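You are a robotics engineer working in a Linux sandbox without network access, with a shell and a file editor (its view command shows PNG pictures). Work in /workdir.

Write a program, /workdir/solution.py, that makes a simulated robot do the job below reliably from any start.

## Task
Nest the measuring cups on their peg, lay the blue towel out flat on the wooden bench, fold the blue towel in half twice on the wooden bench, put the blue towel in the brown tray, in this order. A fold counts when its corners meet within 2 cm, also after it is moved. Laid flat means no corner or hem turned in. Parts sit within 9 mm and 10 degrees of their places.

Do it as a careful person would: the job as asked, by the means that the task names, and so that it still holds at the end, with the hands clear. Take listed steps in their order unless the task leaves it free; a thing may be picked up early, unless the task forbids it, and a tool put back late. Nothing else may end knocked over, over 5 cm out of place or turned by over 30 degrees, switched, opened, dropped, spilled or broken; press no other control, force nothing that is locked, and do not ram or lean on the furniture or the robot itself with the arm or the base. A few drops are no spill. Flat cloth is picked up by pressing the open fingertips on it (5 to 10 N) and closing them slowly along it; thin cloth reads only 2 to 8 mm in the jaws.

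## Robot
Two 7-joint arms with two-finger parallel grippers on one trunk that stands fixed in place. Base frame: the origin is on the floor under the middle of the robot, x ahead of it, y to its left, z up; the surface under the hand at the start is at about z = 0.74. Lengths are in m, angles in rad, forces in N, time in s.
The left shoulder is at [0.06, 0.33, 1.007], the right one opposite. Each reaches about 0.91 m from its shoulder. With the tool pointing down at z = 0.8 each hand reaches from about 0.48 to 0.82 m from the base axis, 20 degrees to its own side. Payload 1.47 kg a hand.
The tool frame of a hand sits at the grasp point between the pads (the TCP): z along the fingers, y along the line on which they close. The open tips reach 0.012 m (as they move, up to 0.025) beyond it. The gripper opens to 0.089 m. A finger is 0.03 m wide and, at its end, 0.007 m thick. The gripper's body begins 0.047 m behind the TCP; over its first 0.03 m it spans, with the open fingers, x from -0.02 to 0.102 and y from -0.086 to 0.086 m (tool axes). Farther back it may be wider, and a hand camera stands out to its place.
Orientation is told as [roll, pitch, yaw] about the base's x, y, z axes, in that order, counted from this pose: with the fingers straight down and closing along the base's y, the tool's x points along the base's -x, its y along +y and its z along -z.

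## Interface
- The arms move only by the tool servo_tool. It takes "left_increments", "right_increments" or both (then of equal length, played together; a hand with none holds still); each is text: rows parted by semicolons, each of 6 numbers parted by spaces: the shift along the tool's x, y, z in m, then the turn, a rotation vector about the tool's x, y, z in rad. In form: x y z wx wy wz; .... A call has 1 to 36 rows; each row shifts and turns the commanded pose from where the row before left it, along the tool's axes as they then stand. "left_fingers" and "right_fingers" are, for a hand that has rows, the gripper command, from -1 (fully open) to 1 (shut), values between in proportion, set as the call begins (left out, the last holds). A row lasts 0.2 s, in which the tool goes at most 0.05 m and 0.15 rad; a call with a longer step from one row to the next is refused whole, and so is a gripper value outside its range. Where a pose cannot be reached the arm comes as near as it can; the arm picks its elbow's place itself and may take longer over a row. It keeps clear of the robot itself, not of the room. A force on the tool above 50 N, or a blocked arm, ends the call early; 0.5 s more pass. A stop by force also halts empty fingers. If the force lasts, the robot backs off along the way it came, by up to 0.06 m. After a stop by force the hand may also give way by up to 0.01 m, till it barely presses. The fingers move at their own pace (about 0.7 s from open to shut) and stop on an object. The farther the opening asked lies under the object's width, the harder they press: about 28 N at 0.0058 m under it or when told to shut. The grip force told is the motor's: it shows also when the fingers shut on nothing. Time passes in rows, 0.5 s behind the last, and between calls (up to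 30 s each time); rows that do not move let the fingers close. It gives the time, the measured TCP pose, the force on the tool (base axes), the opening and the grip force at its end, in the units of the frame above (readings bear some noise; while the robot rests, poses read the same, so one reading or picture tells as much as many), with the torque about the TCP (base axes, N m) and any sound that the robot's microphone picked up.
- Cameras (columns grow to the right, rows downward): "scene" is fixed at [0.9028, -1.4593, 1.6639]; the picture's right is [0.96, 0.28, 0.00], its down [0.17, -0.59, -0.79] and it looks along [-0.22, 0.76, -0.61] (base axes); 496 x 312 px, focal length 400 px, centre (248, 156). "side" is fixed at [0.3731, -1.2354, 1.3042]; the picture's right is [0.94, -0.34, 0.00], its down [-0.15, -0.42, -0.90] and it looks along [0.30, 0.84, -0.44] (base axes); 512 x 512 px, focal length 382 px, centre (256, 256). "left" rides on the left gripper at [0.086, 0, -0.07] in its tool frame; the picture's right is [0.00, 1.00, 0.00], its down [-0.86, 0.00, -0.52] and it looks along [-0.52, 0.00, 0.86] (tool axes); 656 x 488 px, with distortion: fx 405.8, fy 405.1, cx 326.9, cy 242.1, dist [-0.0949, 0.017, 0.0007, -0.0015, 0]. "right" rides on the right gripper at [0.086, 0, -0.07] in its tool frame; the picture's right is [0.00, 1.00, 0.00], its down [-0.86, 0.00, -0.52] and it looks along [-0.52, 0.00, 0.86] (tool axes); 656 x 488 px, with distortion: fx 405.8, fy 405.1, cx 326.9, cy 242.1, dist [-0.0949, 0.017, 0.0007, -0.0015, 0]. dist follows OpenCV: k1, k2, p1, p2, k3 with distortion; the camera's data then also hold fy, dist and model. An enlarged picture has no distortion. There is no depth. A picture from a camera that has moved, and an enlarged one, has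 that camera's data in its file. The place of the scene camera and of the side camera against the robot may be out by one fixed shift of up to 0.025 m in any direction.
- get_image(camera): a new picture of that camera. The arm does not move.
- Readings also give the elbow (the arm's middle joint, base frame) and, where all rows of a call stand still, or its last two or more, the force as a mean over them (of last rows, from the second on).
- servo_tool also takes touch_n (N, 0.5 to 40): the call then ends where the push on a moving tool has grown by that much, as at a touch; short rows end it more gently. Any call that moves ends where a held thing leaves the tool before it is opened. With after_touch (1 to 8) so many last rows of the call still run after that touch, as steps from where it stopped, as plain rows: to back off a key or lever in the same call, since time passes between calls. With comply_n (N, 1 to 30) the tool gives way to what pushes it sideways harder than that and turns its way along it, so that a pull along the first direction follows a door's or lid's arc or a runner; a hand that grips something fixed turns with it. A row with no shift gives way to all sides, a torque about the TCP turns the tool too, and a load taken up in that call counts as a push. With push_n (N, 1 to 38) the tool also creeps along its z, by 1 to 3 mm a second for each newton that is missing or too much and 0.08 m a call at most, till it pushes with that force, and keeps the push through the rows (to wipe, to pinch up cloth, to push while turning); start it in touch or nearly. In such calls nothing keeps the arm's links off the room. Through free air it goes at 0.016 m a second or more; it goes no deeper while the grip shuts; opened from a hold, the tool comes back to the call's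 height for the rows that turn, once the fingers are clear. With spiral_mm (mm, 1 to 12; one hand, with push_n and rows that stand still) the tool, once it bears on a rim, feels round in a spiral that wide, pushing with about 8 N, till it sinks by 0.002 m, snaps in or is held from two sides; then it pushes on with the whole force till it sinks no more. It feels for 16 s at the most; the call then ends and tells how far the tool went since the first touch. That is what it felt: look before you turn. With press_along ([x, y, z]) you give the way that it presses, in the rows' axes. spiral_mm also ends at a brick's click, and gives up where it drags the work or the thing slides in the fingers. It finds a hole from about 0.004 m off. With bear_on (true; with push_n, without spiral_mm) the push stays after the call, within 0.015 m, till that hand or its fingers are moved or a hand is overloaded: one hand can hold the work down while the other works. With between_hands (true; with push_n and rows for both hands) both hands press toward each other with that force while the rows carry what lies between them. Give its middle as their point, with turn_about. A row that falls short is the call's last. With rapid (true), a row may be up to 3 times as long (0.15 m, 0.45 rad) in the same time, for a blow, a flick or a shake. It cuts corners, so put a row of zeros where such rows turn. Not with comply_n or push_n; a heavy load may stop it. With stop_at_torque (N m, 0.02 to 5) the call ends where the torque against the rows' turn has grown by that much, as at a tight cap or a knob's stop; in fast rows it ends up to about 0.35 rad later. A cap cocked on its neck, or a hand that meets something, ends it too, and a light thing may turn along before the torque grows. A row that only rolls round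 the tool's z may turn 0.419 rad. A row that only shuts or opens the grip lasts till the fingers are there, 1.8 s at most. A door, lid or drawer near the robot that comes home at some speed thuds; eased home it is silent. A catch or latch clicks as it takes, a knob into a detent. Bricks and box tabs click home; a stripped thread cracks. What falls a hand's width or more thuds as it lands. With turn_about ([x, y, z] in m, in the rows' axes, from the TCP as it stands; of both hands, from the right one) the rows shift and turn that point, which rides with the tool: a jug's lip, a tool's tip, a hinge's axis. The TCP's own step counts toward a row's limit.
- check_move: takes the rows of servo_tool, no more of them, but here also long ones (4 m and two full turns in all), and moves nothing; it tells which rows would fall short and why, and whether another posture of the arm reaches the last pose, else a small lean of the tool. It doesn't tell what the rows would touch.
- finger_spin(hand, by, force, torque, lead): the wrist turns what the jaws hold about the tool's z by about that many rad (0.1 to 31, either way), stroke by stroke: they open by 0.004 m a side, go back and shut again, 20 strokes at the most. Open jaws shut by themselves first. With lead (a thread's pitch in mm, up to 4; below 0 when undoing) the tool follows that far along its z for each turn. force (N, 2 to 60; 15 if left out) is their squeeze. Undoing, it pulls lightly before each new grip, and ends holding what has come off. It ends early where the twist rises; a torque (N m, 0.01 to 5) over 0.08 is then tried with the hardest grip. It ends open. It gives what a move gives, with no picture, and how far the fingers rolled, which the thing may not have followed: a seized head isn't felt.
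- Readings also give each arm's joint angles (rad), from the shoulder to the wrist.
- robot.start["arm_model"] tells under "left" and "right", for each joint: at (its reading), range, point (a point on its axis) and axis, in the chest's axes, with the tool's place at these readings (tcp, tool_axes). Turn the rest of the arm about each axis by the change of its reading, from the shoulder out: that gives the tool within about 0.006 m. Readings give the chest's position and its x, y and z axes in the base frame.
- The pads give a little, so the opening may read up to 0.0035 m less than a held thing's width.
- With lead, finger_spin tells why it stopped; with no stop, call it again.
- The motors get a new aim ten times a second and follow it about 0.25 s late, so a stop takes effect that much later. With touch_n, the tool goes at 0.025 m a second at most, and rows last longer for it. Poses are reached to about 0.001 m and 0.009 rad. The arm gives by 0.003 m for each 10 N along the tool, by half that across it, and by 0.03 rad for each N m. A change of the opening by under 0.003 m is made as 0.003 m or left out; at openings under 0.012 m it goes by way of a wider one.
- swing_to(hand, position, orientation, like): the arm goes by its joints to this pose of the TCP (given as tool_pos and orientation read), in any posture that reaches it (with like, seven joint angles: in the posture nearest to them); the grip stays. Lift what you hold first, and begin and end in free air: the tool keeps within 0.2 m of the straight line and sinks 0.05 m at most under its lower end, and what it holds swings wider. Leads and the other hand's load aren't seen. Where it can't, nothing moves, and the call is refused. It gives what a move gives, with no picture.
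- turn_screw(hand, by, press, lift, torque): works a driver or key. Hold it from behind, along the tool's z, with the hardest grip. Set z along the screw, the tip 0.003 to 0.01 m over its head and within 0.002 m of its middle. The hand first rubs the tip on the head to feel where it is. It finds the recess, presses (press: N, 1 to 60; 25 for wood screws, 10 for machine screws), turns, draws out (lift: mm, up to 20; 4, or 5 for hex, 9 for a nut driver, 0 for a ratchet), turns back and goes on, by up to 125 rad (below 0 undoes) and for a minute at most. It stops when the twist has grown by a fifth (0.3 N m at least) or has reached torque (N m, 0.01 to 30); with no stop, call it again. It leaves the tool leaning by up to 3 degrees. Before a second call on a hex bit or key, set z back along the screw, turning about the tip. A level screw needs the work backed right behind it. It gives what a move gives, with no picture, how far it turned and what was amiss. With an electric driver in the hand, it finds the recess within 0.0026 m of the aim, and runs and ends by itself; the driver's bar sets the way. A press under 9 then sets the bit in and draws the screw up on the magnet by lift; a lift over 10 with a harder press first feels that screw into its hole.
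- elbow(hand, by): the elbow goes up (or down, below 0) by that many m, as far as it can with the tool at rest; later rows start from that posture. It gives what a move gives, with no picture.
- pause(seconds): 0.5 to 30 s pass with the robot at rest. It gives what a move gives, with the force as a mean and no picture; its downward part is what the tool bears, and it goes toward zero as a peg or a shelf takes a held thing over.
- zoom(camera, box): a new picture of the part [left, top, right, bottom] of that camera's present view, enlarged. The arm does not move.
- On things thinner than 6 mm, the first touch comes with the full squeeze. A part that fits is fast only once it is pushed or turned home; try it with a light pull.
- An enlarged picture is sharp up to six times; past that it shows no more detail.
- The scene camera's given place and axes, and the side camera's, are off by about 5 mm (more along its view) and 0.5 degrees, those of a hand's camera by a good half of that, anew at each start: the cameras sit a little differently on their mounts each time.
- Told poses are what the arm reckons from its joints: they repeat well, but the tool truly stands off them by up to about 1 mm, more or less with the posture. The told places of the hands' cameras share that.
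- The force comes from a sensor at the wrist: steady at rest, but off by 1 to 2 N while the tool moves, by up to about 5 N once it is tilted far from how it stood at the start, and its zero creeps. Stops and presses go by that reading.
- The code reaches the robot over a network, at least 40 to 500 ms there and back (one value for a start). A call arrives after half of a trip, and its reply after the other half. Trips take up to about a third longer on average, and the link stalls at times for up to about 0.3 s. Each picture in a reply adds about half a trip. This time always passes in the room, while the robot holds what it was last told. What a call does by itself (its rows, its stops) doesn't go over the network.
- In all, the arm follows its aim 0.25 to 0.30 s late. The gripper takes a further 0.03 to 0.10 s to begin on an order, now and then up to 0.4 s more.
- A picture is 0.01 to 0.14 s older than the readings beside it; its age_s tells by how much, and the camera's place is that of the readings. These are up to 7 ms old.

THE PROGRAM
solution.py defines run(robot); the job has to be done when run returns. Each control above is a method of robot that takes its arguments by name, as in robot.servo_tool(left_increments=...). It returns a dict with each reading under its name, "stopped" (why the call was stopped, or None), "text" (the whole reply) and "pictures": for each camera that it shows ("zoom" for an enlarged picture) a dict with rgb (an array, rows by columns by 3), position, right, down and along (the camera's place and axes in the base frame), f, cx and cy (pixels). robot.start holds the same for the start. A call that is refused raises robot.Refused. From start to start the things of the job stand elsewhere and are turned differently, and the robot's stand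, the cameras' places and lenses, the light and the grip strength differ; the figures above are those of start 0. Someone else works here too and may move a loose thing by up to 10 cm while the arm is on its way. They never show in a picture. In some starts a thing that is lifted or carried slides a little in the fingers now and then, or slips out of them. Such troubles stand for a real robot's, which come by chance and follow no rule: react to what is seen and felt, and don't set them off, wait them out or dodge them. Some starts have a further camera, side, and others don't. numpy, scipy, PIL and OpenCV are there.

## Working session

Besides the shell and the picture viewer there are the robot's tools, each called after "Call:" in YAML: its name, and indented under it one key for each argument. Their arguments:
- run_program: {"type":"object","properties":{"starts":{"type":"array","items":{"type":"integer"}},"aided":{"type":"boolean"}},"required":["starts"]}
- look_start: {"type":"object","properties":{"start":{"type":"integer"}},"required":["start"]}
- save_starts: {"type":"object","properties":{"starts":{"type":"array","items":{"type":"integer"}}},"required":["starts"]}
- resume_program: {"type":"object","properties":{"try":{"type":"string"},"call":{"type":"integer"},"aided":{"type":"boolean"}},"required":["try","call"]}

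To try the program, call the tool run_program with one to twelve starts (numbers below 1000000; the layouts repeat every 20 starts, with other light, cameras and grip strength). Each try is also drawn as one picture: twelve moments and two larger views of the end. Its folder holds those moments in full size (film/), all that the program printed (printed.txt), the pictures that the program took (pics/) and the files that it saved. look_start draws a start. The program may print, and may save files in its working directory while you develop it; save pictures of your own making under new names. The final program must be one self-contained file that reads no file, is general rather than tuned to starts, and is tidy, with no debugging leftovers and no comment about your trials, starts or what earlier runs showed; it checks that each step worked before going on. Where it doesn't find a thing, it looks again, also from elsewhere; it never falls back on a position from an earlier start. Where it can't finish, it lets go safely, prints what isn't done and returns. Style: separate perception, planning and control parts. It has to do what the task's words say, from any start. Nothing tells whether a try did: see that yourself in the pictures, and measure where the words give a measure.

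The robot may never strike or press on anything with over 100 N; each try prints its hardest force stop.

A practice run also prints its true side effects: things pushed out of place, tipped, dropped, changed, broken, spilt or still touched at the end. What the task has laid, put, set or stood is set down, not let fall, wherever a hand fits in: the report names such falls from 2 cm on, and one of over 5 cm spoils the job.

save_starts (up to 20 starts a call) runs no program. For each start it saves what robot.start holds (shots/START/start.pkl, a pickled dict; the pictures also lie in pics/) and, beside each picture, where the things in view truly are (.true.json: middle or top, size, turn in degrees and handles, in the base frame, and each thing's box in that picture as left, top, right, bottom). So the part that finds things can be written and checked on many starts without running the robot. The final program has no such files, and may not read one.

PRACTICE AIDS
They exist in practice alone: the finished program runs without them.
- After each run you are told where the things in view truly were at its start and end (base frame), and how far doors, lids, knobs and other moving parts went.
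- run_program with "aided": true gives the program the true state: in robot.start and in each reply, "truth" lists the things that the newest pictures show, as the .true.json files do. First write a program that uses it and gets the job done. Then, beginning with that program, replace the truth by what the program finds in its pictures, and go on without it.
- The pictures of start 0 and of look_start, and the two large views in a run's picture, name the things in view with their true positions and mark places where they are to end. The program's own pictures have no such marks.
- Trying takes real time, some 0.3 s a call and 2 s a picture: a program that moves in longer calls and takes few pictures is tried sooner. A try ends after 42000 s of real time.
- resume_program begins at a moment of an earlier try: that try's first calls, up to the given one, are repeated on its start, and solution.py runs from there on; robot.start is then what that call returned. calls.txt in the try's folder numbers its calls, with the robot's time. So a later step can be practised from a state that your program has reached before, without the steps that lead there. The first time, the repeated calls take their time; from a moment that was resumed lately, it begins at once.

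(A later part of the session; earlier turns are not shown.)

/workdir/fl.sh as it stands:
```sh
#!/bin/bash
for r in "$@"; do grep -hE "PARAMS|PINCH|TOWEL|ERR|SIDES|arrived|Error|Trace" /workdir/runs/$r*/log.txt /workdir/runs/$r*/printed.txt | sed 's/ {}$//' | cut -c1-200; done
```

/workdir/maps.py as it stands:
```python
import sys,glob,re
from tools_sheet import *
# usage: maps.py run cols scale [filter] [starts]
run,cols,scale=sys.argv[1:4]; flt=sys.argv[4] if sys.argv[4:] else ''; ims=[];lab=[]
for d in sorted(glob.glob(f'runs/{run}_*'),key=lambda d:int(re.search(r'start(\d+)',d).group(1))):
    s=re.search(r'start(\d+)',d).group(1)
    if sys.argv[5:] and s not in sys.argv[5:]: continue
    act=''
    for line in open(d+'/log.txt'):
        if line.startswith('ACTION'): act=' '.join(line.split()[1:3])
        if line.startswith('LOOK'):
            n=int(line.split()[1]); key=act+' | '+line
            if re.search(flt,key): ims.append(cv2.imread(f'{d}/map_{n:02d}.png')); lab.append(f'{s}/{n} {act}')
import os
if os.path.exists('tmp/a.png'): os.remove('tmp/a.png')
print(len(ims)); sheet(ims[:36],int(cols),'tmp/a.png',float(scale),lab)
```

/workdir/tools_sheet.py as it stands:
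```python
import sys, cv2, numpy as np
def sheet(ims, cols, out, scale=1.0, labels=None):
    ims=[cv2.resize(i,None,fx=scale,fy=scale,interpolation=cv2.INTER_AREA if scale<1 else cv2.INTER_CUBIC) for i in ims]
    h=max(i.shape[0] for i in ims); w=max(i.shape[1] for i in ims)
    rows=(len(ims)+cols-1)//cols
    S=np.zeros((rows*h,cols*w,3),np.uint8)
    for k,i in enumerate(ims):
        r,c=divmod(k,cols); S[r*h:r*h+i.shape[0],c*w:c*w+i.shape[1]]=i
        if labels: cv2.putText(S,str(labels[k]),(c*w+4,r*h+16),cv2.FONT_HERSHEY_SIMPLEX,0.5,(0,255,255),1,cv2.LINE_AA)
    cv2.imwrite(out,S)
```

```bash
cd /workdir && for s in 5 4 6; do echo == $s; grep -hE "^(ACTION|LOOK|  SPAN|  SPREAD|  PINCH|   TOWEL)" runs/016_start$s/log.txt | sed -E 's/\[\(.0.*\)\] \[\[/[[/; s/ \{\}$//' | cut -c1-200 | head -42; done; python3 maps.py 016 6 0.85 '' 4 5 6
```

```text
== 5
LOOK 1 call 114 t=174 held {} area 0.044 open 0.29 [] [[0.532, -0.132, 0.741], [0.459, 0.016, 0.741], [0.516, 0.082, 0.755], [0.341, -0.14, 0.741]]
ACTION single (0.0, 'right', -1, 'None true#2 err [ 5. 23.] z0.755')
  PINCH {'right': 0.0}
LOOK 2 call 123 t=189 held {} area 0.045 open 0.3 [] [[0.532, -0.132, 0.741], [0.46, 0.015, 0.741], [0.515, 0.083, 0.763], [0.341, -0.14, 0.741]]
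ACTION single (0.0, 'right', -1, 'None true#2 err [-5. 28.] z0.763')
  PINCH {'right': 0.0029}
LOOK 3 call 134 t=216 held {'right': None} area 0.044 open 0.29 [[0.367, -0.125, 0.742], [0.527, -0.257, 0.756], [0.7, -0.27, 0.975], [0.544, -0.145, 0.741]]
ACTION tip (0.86, 'left', 1, 'white true#0 err [-3.  0.] z0.742')
  PINCH {'left': 0.002}
  SPAN 0.505 of 0.53 [-0.2 -1.9 -0.2] [0.  2.3 0.1]
   TOWEL open 0.18 top 1.238 [[0.341, 0.16, 1.224], [0.302, -0.118, 1.131], [0.341, -0.352, 1.226], [0.349, -0.042, 0.99]]
LOOK 4 call 149 t=252 held {'left': 'white'} area 0.058 open 0.42 [[0.681, 0.155, 0.801], [0.598, -0.099, 0.743], [0.67, -0.375, 0.767], [0.47, -0.043, 0.747]]
ACTION neighbour (0.99, 'right', 1, 'white true#3 err [-2.  0.] z0.747')
  PINCH {'right': 0.0029}
  SPREAD away False {'left': 1, 'right': 1}
  SPAN 0.292 of 0.304 [-0.1 -1.9 -0.7] [-0.5  2.4  0.4]
   TOWEL open 0.06 top 1.249 [[0.546, 0.084, 1.233], [0.53, 0.076, 0.817], [0.547, -0.232, 0.808], [0.549, -0.229, 1.238]]
LOOK 5 call 164 t=287 held {} area 0.147 open 0.96 [[0.309, 0.072, 0.752], [0.759, 0.072, 0.741], [0.757, -0.262, 0.749], [0.31, -0.232, 0.754]]
ACTION pair [('left', -1, 'blue true#1 err [0. 1.] z0.741'), ('right', -1, 'blue true#2 err [3. 2.] z0.749')]
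  PINCH {'left': 0.0029, 'right': 0.0032}
  SPREAD away True {'left': -1, 'right': -1}
  SPAN 0.303 of 0.304 [-0.5 -1.1  0.2] [-0.2  1.2  0.1]
   TOWEL open 0.05 top 1.238 [[0.371, 0.082, 0.798], [0.361, 0.079, 1.217], [0.359, -0.245, 1.236], [0.354, -0.243, 0.803]]
LOOK 6 call 180 t=326 held {} area 0.149 open 0.98 [[0.295, 0.087, 0.742], [0.742, 0.077, 0.744], [0.734, -0.24, 0.757], [0.3, -0.241, 0.752]]
ACTION pair [('left', 1, 'white true#0 err [1. 1.] z0.742'), ('right', -1, 'white true#3 err [-4. -6.] z0.752')]
  PINCH {'left': 0.0032, 'right': 0.0029}
  SPREAD away False {'left': 1, 'right': 1}
  SPAN 0.295 of 0.304 [-0.5 -2.   0.1] [-0.3  2.5  0.1]
   TOWEL open 0.08 top 1.24 [[0.55, 0.076, 1.218], [0.55, 0.091, 0.825], [0.542, -0.226, 0.808], [0.55, -0.239, 1.223]]
LOOK 7 call 196 t=360 held {} area 0.144 open 0.94 [[0.313, 0.069, 0.748], [0.727, 0.085, 0.742], [0.755, -0.246, 0.754], [0.307, -0.236, 0.748]]
ACTION pair [('left', -1, 'blue true#1 err [3. 2.] z0.742'), ('right', -1, 'blue true#2 err [7. 1.] z0.754')]
  PINCH {'left': 0.0029, 'right': 0.0029}
  SPREAD away True {'left': -1, 'right': -1}
  SPAN 0.298 of 0.304 [-0.4 -2.2 -0.3] [-0.4  3.1  0.1]
   TOWEL open 0.03 top 1.242 [[0.369, 0.082, 0.806], [0.361, 0.085, 1.225], [0.361, -0.245, 1.236], [0.356, -0.236, 0.803]]
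LOOK 8 call 212 t=400 held {} area 0.149 open 0.99 [[0.3, 0.08, 0.741], [0.746, 0.075, 0.741], [0.744, -0.246, 0.756], [0.3, -0.242, 0.747]]
ACTION fold1 0.03 0.03 0.02 0.07 [1, -1]
  PINCH {'left': 0.0017, 'right': 0.0017}
== 4
LOOK 1 call 56 t=83 held {} area 0.041 open 0.26 [[0.538, -0.233, 0.743], [0.421, -0.116, 0.759], [0.437, -0.127, 0.774], [0.382, -0.307, 0.761]]
ACTION single (0.0, 'right', -1, 'None true#1 err [ 5. 59.] z0.759')
  PINCH {'right': 0.0025}
LOOK 2 call 69 t=115 held {'right': None} area 0.043 open 0.28 [[0.426, -0.132, 0.742], [0.634, -0.236, 0.742], [0.708, -0.291, 0.951], [0.554, -0.197, 0.741]]
ACTION tip (0.91, 'left', 1, 'white true#0 err [ 1. -2.] z0.742')
  PINCH {'left': 0.0025}
  SPAN 0.477 of 0.53 [-0.2 -2.4 -0.2] [ 0.3  2.6 -0.3]
   TOWEL open 0.17 top 1.229 [[0.341, 0.107, 1.215], [0.368, -0.179, 1.184], [0.354, -0.36, 1.208], [0.339, -0.081, 0.983]]
LOOK 3 call 84 t=147 held {'left': 'white'} area 0.074 open 0.54 [[0.679, 0.102, 0.79], [0.5, -0.223, 0.741], [0.735, -0.365, 0.795], [0.447, -0.083, 0.742]]
ACTION neighbour (0.98, 'right', 1, 'white true#3 err [-1. -2.] z0.742')
  PINCH {'right': 0.0029}
  SPREAD away False {'left': 1, 'right': 1}
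  SPAN 0.298 of 0.304 [-0.5 -2.4 -0.5] [ 0.4  2.9 -0.6]
   TOWEL open 0.05 top 1.242 [[0.549, 0.049, 1.222], [0.56, 0.035, 0.813], [0.538, -0.275, 0.804], [0.55, -0.289, 1.221]]
LOOK 4 call 99 t=183 held {} area 0.149 open 0.98 [[0.309, 0.043, 0.742], [0.756, 0.033, 0.746], [0.758, -0.299, 0.741], [0.304, -0.288, 0.741]]
ACTION fold1 0.04 0.04 0.02 0.07 [1, -1]
  PINCH {'left': 0.0025, 'right': 0.0025}
   TOWEL open 0.5 top 0.782 [[0.569, 0.054, 0.76], [0.612, 0.045, 0.746], [0.628, -0.285, 0.741], [0.587, -0.286, 0.763]]
LOOK 5 call 115 t=215 held {} area 0.076 open 0.5 [[0.558, 0.052, 0.749], [0.613, 0.044, 0.747], [0.628, -0.285, 0.741], [0.573, -0.283, 0.745]]
   TOWEL open 0.5 top 0.759 [[0.558, 0.052, 0.749], [0.613, 0.044, 0.747], [0.628, -0.285, 0.741], [0.573, -0.283, 0.745]]
ACTION fold2 0.04 0.04 0.023 0.07 0.3 [ 0.514 -0.121] 0.03702019451664957 [0.23  0.345]
  PINCH {'left': 0.0025, 'right': 0.0015}
   TOWEL open 0.27 top 0.794 [[0.562, -0.241, 0.794], [0.485, -0.07, 0.754], [0.634, -0.262, 0.741], [0.568, -0.265, 0.744]]
LOOK 6 call 129 t=246 held {} area 0.041 open 0.27 [] [[0.554, -0.248, 0.773], [0.484, -0.07, 0.754], [0.634, -0.262, 0.741], [0.566, -0.265, 0.744]]
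   TOWEL open 0.27 top 0.775 [[0.554, -0.248, 0.773], [0.484, -0.07, 0.754], [0.634, -0.262, 0.741], [0.566, -0.265, 0.744]]
ACTION put 0.04 [ 0.512 -0.171] 0.09495190441962961 [0.234 0.213]
  PINCH {'right': 0.0329}
   TOWEL open 0.26 top 0.775 [[0.544, -0.24, 0.77], [0.485, -0.059, 0.754], [0.627, -0.258, 0.741], [0.56, -0.257, 0.743]]
   TOWEL open 0.26 top 0.775 [[0.544, -0.24, 0.77], [0.485, -0.059, 0.754], [0.627, -0.258, 0.741], [0.56, -0.257, 0.743]]
LOOK 7 call 143 t=275 held {} area 0.000 open 0.26 [] [[0.544, -0.24, 0.77], [0.485, -0.059, 0.754], [0.627, -0.258, 0.741], [0.56, -0.257, 0.743]]
   TOWEL open 0.26 top 0.775 [[0.544, -0.24, 0.77], [0.485, -0.059, 0.754], [0.627, -0.258, 0.741], [0.56, -0.257, 0.743]]
== 6
LOOK 1 call 92 t=153 held {} area 0.040 open 0.26 [[0.552, -0.184, 0.741], [0.424, -0.073, 0.741], [0.46, -0.072, 0.774], [0.405, -0.251, 0.742]]
ACTION single (0.93, 'right', -1, 'blue true#2 err [-9. 70.] z0.774')
  PINCH {'right': 0.0036}
LOOK 2 call 104 t=180 held {'right': 'blue'} area 0.044 open 0.24 [] [[0.513, -0.014, 0.75], [0.67, -0.258, 0.786], [0.684, -0.257, 0.985], [0.538, -0.111, 0.741]]
ACTION tip (0.0, 'left', -1, 'None true#0 err [-14.  -6.] z0.750')
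  PINCH {'left': 0.0}
LOOK 3 call 115 t=207 held {} area 0.047 open 0.31 [[0.508, 0.0, 0.746], [0.688, -0.253, 0.744], [0.738, -0.331, 0.77], [0.538, -0.104, 0.741]]
ACTION single (0.84, 'right', -1, 'blue true#2 err [ 46. -29.] z0.770')
  PINCH {'right': 0.01}
LOOK 4 call 127 t=238 held {'right': 'blue'} area 0.039 open 0.23 [] [[0.458, -0.068, 0.762], [0.64, -0.271, 0.759], [0.712, -0.241, 0.989], [0.539, -0.133, 0.741]]
ACTION tip (0.0, 'left', -1, 'None true#0 err [-14. -11.] z0.762')
  PINCH {'left': 0.002}
  SPAN 0.484 of 0.53 [ 0.4 -2.4 -0.3] [-0.3  2.4 -0.2]
   TOWEL open 0.14 top 1.246 [[0.341, 0.132, 1.24], [0.326, -0.205, 1.046], [0.331, -0.31, 1.235], [0.35, -0.001, 1.0]]
LOOK 5 call 141 t=274 held {'right': 'blue'} area 0.058 open 0.41 [[0.673, 0.112, 0.743], [0.522, -0.231, 0.741], [0.682, -0.306, 0.811], [0.502, -0.039, 0.742]]
LOOK 6 call 147 t=286 held {} area 0.067 open 0.44 [[0.673, 0.112, 0.743], [0.522, -0.231, 0.741], [0.747, -0.394, 0.741], [0.502, -0.039, 0.742]]
ACTION single (0.98, 'left', -1, 'white true#3 err [-2.  0.] z0.742')
  PINCH {'left': 0.0027}
LOOK 7 call 159 t=324 held {'left': 'white'} area 0.045 open 0.22 [] [[0.523, 0.0, 0.749], [0.483, -0.068, 0.741], [0.557, -0.045, 0.741], [0.7, 0.066, 0.964]]
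ACTION tip (0.0, 'right', -1, 'None true#1 err [-14. -82.] z0.741')
  PINCH {'right': 0.0036}
  SPAN 0.424 of 0.53 [ 0.4 -3.1 -0.7] [-0.2  2.8  0. ]
   TOWEL open 0.16 top 1.235 [[0.312, -0.045, 0.98], [0.311, -0.318, 1.158], [0.326, -0.252, 1.037], [0.34, 0.128, 1.212]]
LOOK 8 call 173 t=358 held {'left': 'white'} area 0.078 open 0.53 [[0.439, -0.04, 0.741], [0.645, -0.302, 0.743], [0.538, -0.257, 0.746], [0.68, 0.125, 0.788]]
ACTION neighbour (0.96, 'right', 1, 'white true#0 err [-2.  6.] z0.741')
  PINCH {'right': 0.0024}
  SPREAD away True {'left': -1, 'right': 1}
  SPAN 0.3 of 0.304 [ 0.1 -2.6 -0.4] [-0.2  2.6 -0.2]
   TOWEL open 0.06 top 1.239 [[0.359, -0.242, 1.221], [0.34, -0.238, 0.806], [0.349, 0.081, 0.805], [0.36, 0.097, 1.222]]
LOOK 9 call 188 t=389 held {} area 0.148 open 0.97 [[0.754, -0.235, 0.753], [0.305, -0.252, 0.741], [0.301, 0.077, 0.745], [0.733, 0.093, 0.742]]
ACTION fold1 0.04 0.04 0.008 0.07 [-1, -1]
  PINCH {'left': 0.0024, 'right': 0.0024}
   TOWEL open 0.5 top 0.77 [[0.627, -0.238, 0.753], [0.595, -0.219, 0.749], [0.59, 0.085, 0.753], [0.625, 0.091, 0.741]]
LOOK 10 call 209 t=432 held {} area 0.075 open 0.5 [[0.627, -0.238, 0.753], [0.573, -0.227, 0.744], [0.568, 0.089, 0.747], [0.625, 0.091, 0.741]]
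   TOWEL open 0.5 top 0.761 [[0.627, -0.238, 0.753], [0.573, -0.227, 0.744], [0.568, 0.089, 0.747], [0.625, 0.091, 0.741]]
ACTION fold2 0.04 0.04 0.011 0.07 0.3 [ 0.511 -0.077] 0.02307298894190382 [0.231 0.341]
  PINCH {'left': 0.0053, 'right': 0.0024}
   TOWEL open 0.21 top 0.779 [[0.635, -0.22, 0.745], [0.576, -0.212, 0.743], [0.571, -0.211, 0.779], [0.623, -0.204, 0.758]]
LOOK 11 call 221 t=461 held {} area 0.032 open 0.22 [[0.631, -0.226, 0.744], [0.573, -0.21, 0.744], [0.563, -0.198, 0.781], [0.629, -0.189, 0.746]]
   TOWEL open 0.22 top 0.781 [[0.631, -0.226, 0.744], [0.573, -0.21, 0.744], [0.563, -0.198, 0.781], [0.629, -0.189, 0.746]]
ACTION put 0.04 [ 0.521 -0.151] -0.1137920796891237 [0.236 0.149]
  PINCH {'right': 0.0024}
27
```

View /workdir/tmp/a.png

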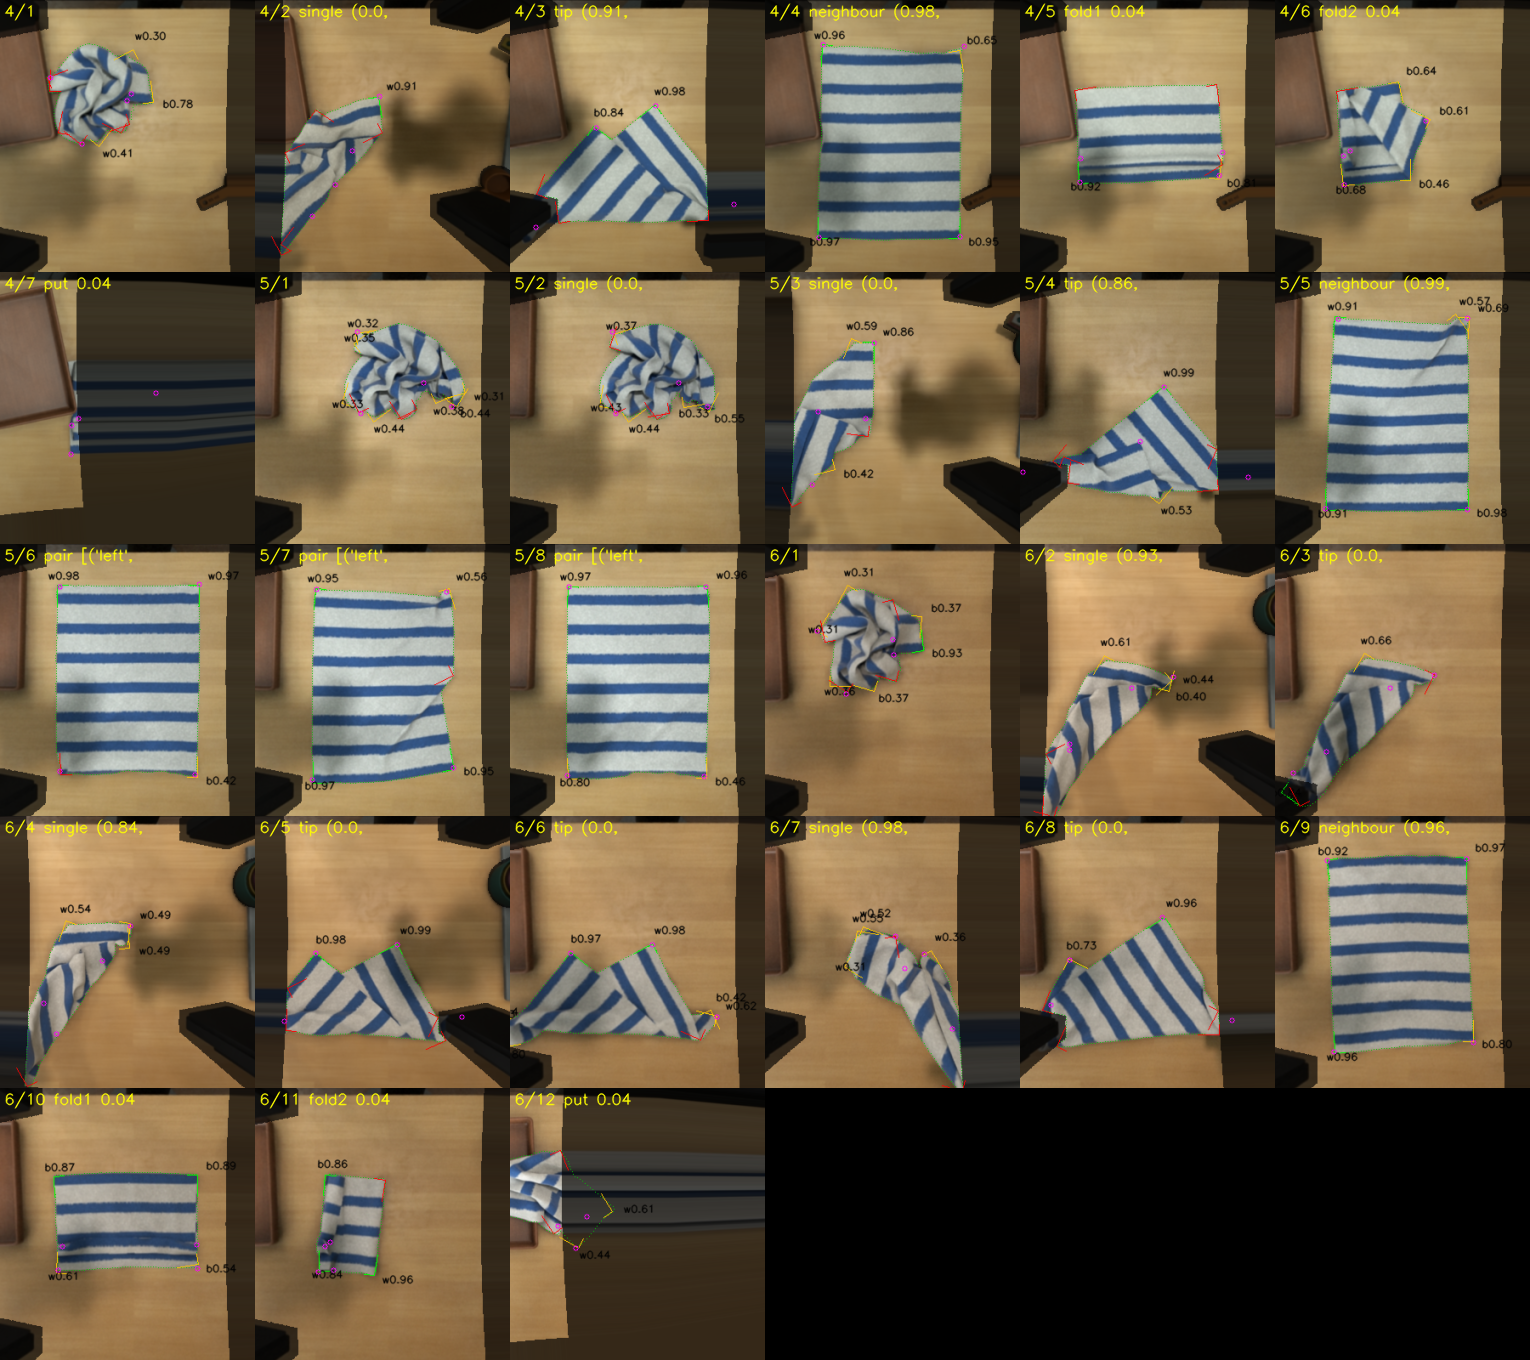

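```bash
cd /workdir && ./fl.sh 019 020 021 026 027 028 | cut -c1-170; ls runs/028*/pics runs/025*/pics runs/026*/pics
```

```text
  PINCH True {'left': 0.0023, 'right': 0.0023}
   TOWEL open 0.1 top 1.019 [[0.675, 0.083, 0.794], [0.696, 0.083, 0.798], [0.694, -0.252, 0.799], [0.681, -0.242, 0.792]]
   TOWEL open 0.51 top 0.774 [[0.627, 0.086, 0.748], [0.634, 0.083, 0.747], [0.625, -0.25, 0.756], [0.633, -0.242, 0.742]]
   TOWEL open 0.53 top 0.758 [[0.627, 0.086, 0.748], [0.634, 0.083, 0.747], [0.625, -0.249, 0.757], [0.633, -0.242, 0.742]]
ERR fold1 pairs [-7.  3.  1.] [  8.   7. -15.] max4 335 top 0.758
  PINCH True {'left': 0.0041, 'right': 0.0041}
   TOWEL open 0.07 top 0.974 [[0.605, -0.062, 0.78], [0.625, -0.072, 0.812], [0.633, -0.094, 0.81], [0.63, -0.081, 0.81]]
   TOWEL open 0.2 top 0.838 [[0.608, -0.005, 0.747], [0.628, -0.014, 0.741], [0.636, -0.041, 0.741], [0.63, -0.036, 0.742]]
   TOWEL open 0.29 top 0.762 [[0.606, -0.005, 0.748], [0.623, -0.012, 0.741], [0.636, -0.041, 0.741], [0.63, -0.036, 0.741]]
ERR fold2 pairs [-17.   7.   7.] [-6.  5.  0.] max4 47 top 0.762
  PINCH {'right': 0.002}
   TOWEL open 0.14 top 0.985 [[0.608, -0.025, 0.749], [0.583, -0.116, 0.804], [0.532, -0.142, 0.804], [0.613, -0.073, 0.745]]
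   TOWEL open 0.31 top 0.794 [[0.409, -0.173, 0.748], [0.475, -0.347, 0.747], [0.409, -0.364, 0.754], [0.442, -0.202, 0.744]]
   TOWEL open 0.3 top 0.792 [[0.409, -0.173, 0.748], [0.472, -0.343, 0.747], [0.408, -0.363, 0.751], [0.442, -0.202, 0.744]]
ERR tray pairs [-63. 170.   1.] [ 34. 161.  -7.] max4 190 top 0.792
  PINCH True {'left': 0.0003, 'right': 0.0027}
   TOWEL open 0.23 top 1.018 [[0.68, -0.294, 0.812], [0.691, -0.253, 0.797], [0.515, -0.239, 0.744], [0.696, -0.058, 0.741]]
   TOWEL open 0.28 top 0.789 [[0.598, -0.329, 0.746], [0.602, -0.276, 0.755], [0.478, -0.25, 0.741], [0.662, -0.061, 0.741]]
   TOWEL open 0.29 top 0.788 [[0.598, -0.329, 0.746], [0.603, -0.276, 0.754], [0.478, -0.25, 0.741], [0.662, -0.061, 0.741]]
ERR fold1 pairs [ -5. -53.  -8.] [184. 189.   0.] max4 276 top 0.788
  PINCH True {'left': 0.0, 'right': 0.0032}
   TOWEL open 0.18 top 0.957 [[0.695, -0.163, 0.802], [0.609, -0.269, 0.755], [0.482, -0.248, 0.741], [0.677, -0.152, 0.801]]
   TOWEL open 0.24 top 0.8 [[0.746, -0.24, 0.741], [0.603, -0.265, 0.759], [0.483, -0.245, 0.742], [0.724, -0.257, 0.742]]
   TOWEL open 0.24 top 0.804 [[0.745, -0.24, 0.741], [0.603, -0.265, 0.76], [0.483, -0.245, 0.742], [0.724, -0.256, 0.742]]
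ERR fold2 pairs [142.  25. -19.] [241. -11.   0.] max4 262 top 0.804
  PINCH {'right': 0.002}
   TOWEL open 0.17 top 0.979 [[0.695, -0.204, 0.823], [0.607, -0.27, 0.761], [0.483, -0.245, 0.742], [0.705, -0.196, 0.871]]
   TOWEL open 0.31 top 0.794 [[0.446, -0.43, 0.747], [0.602, -0.279, 0.757], [0.479, -0.26, 0.742], [0.499, -0.421, 0.748]]
   TOWEL open 0.33 top 0.793 [[0.446, -0.438, 0.747], [0.602, -0.28, 0.757], [0.479, -0.263, 0.742], [0.502, -0.433, 0.749]]
ERR tray pairs [-156. -158.  -10.] [  23. -170.    7.] max4 222 top 0.793
PARAMS
   TOWEL open 0.99 top 0.759 [[0.3, 0.08, 0.741], [0.746, 0.075, 0.741], [0.744, -0.246, 0.756], [0.3, -0.242, 0.747]]
ERR start pairs [-446.    5.    0.] [-444.    4.   -9.] max4 551 top 0.759
SIDES [0.436 0.338 0.455 0.333] area 0.1489
  PINCH True {'left': 0.0145, 'right': 0.0023}
   TOWEL open 0.09 top 1.011 [[0.667, 0.031, 0.801], [0.669, 0.017, 0.786], [0.552, -0.295, 0.793], [0.54, -0.263, 0.783]]
   TOWEL open 0.47 top 0.775 [[0.637, 0.05, 0.75], [0.64, 0.029, 0.742], [0.51, -0.266, 0.764], [0.523, -0.259, 0.748]]
  arrived [True, True]
   TOWEL open 0.49 top 0.768 [[0.637, 0.049, 0.751], [0.64, 0.029, 0.742], [0.51, -0.266, 0.764], [0.523, -0.259, 0.748]]
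ERR fold1 pairs [-3. 20.  9.] [ 13.   7. -16.] max4 340 top 0.768
SIDES [0.216 0.338 0.223 0.339] area 0.0743
  PINCH True {'left': 0.0107, 'right': 0.0041}
   TOWEL open 0.09 top 0.963 [[0.513, -0.192, 0.767], [0.545, -0.199, 0.817], [0.522, -0.256, 0.792], [0.535, -0.219, 0.806]]
   TOWEL open 0.26 top 0.786 [[0.521, -0.183, 0.741], [0.566, -0.166, 0.743], [0.558, -0.212, 0.754], [0.547, -0.191, 0.741]]
  arrived [True, True]
   TOWEL open 0.28 top 0.769 [[0.521, -0.183, 0.741], [0.565, -0.167, 0.743], [0.556, -0.212, 0.755], [0.547, -0.191, 0.741]]
ERR fold2 pairs [-44. -16.  -2.] [ -9.  21. -14.] max4 48 top 0.769
SIDES [0.234 0.183 0.239 0.184] area 0.0428
  PINCH True {'right': 0.0067}
   TOWEL open 0.23 top 0.781 [[0.526, -0.178, 0.741], [0.577, -0.151, 0.741], [0.568, -0.191, 0.748], [0.556, -0.178, 0.741]]
   TOWEL open 0.12 top 0.962 [[0.547, -0.129, 0.812], [0.528, -0.063, 0.82], [0.584, -0.148, 0.826], [0.567, -0.133, 0.828]]
   TOWEL open 0.22 top 0.793 [[0.468, -0.507, 0.747], [0.434, -0.455, 0.747], [0.508, -0.503, 0.759], [0.492, -0.493, 0.747]]
   TOWEL open 0.23 top 0.791 [[0.468, -0.509, 0.747], [0.434, -0.455, 0.747], [0.512, -0.503, 0.756], [0.493, -0.495, 0.747]]
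ERR tray pairs [ 34. -54.   0.] [-19.   8.  -9.] max4 92 top 0.791
SIDES [0.211 0.174 0.244 0.183] area 0.0402
PARAMS {'do': [2, 3]}
   TOWEL open 0.53 top 0.758 [[0.627, 0.086, 0.748], [0.634, 0.083, 0.747], [0.625, -0.249, 0.757], [0.633, -0.242, 0.742]]
ERR start pairs [-7.  3.  1.] [  8.   7. -15.] max4 335 top 0.758
SIDES [0.235 0.338 0.23  0.338] area 0.0784
  PINCH True {'left': 0.0052, 'right': 0.0052}
   TOWEL open 0.07 top 0.932 [[0.511, -0.279, 0.766], [0.512, -0.284, 0.775], [0.499, -0.304, 0.768], [0.505, -0.288, 0.764]]
   TOWEL open 0.26 top 0.774 [[0.544, -0.202, 0.741], [0.556, -0.189, 0.741], [0.541, -0.206, 0.755], [0.541, -0.205, 0.741]]
  arrived [True, True]
   TOWEL open 0.27 top 0.759 [[0.544, -0.202, 0.741], [0.556, -0.189, 0.741], [0.541, -0.206, 0.755], [0.541, -0.205, 0.741]]
ERR fold2 pairs [-12. -13.   0.] [  0.   1. -14.] max4 27 top 0.759
SIDES [0.232 0.176 0.239 0.175] area 0.0412
  PINCH True {'right': 0.0023}
   TOWEL open 0.25 top 0.776 [[0.547, -0.199, 0.741], [0.559, -0.185, 0.742], [0.552, -0.184, 0.759], [0.543, -0.201, 0.741]]
   TOWEL open 0.15 top 0.942 [[0.543, -0.178, 0.741], [0.574, -0.078, 0.741], [0.512, -0.123, 0.795], [0.54, -0.181, 0.741]]
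   TOWEL open 0.15 top 0.811 [[0.396, -0.36, 0.747], [0.441, -0.53, 0.749], [0.434, -0.528, 0.772], [0.435, -0.41, 0.747]]
   TOWEL open 0.16 top 0.811 [[0.396, -0.36, 0.747], [0.441, -0.53, 0.748], [0.434, -0.53, 0.771], [0.435, -0.411, 0.747]]
ERR tray pairs [-45. 170.  -1.] [  1. 119. -24.] max4 176 top 0.811
SIDES [0.122 0.186 0.204 0.135] area 0.0263
PARAMS {'do': [3], 'op3': 0.045, 'in3': -0.015, 'push3': 5, 'spread': 0}
   TOWEL open 0.27 top 0.759 [[0.544, -0.202, 0.741], [0.556, -0.189, 0.741], [0.541, -0.206, 0.755], [0.541, -0.205, 0.741]]
ERR start pairs [-12. -13.   0.] [  0.   1. -14.] max4 27 top 0.759
SIDES [0.233 0.176 0.241 0.176] area 0.0414
  PINCH at [-0.    -0.002  0.002] [-0.054  0.136 -0.011]
   TOWEL open 0.27 top 0.759 [[0.544, -0.202, 0.741], [0.556, -0.189, 0.741], [0.541, -0.206, 0.755], [0.541, -0.205, 0.741]]
   TOWEL open 0.26 top 0.758 [[0.544, -0.202, 0.741], [0.556, -0.189, 0.741], [0.541, -0.206, 0.755], [0.541, -0.205, 0.741]]
   TOWEL open 0.26 top 0.761 [[0.542, -0.209, 0.741], [0.554, -0.195, 0.742], [0.539, -0.213, 0.755], [0.538, -0.211, 0.741]]
  PINCH 0.0041
   TOWEL open 0.25 top 0.779 [[0.542, -0.209, 0.741], [0.554, -0.195, 0.742], [0.539, -0.212, 0.755], [0.538, -0.211, 0.741]]
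ERR tray pairs [-12. -14.  -1.] [ -1.   1. -14.] max4 26 top 0.779
Traceback (most recent call last):
AttributeError: 'TowelMap' object has no attribute 'outline'
PARAMS {'do': [3]}
   TOWEL open 0.27 top 0.759 [[0.544, -0.202, 0.741], [0.556, -0.189, 0.741], [0.541, -0.206, 0.755], [0.541, -0.205, 0.741]]
ERR start pairs [-12. -13.   0.] [  0.   1. -14.] max4 27 top 0.759
SIDES [0.233 0.176 0.241 0.176] area 0.0414
  PINCH at [-0.001 -0.001  0.001] [-0.08   0.126 -0.013]
  PINCH 0.0043
   TOWEL open 0.07 top 0.979 [[0.553, -0.065, 0.798], [0.561, -0.054, 0.803], [0.552, -0.103, 0.803], [0.544, -0.085, 0.796]]
   TOWEL open 0.24 top 0.778 [[0.49, -0.505, 0.747], [0.466, -0.522, 0.75], [0.488, -0.53, 0.77], [0.486, -0.522, 0.747]]
   TOWEL open 0.26 top 0.771 [[0.491, -0.505, 0.747], [0.465, -0.522, 0.75], [0.488, -0.53, 0.77], [0.487, -0.523, 0.747]]
ERR tray pairs [26. 17. -3.] [ -1.   7. -23.] max4 34 top 0.771
SIDES [0.25  0.188 0.222 0.19 ] area 0.0450
runs/025_start5/pics:
270_scene.json
270_scene.png
277_right.json
277_right.png
278_scene.json
278_scene.png
280_right.json
280_right.png
281_scene.json
281_scene.png
283_right.json
283_right.png
284_scene.json
284_scene.png
286_right.json
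286_right.png
287_scene.json
287_scene.png
289_scene.json
289_scene.png
290_right.json
290_right.png

runs/026_start5/pics:
271_right.json
271_right.png
272_scene.json
272_scene.png
283_side.json
283_side.png
286_side.json
286_side.png
292_right.json
292_right.png
293_scene.json
293_scene.png
299_side.json
299_side.png
302_side.json
302_side.png
303_right.json
303_right.png
307_side.json
307_side.png
313_right.json
313_right.png
314_scene.json
314_scene.png

runs/028_start5/pics:
295_right.json
295_right.png
296_scene.json
296_scene.png
300_right.json
300_right.png
305_right.json
305_right.png
308_side.json
308_side.png
309_right.json
309_right.png
313_side.json
313_side.png
319_right.json
319_right.png
320_scene.json
320_scene.png
```

```bash
cd /workdir && python3 - <<'E'
import cv2,numpy as np
from tools_sheet import sheet
fs=['028_start5/pics/300_right','028_start5/pics/305_right','028_start5/pics/309_right','025_start5/pics/283_right']
sheet([cv2.imread('runs/%s.png'%f) for f in fs],2,'tmp/a.png',1.1,fs)
E
```

```text
(no output)
```

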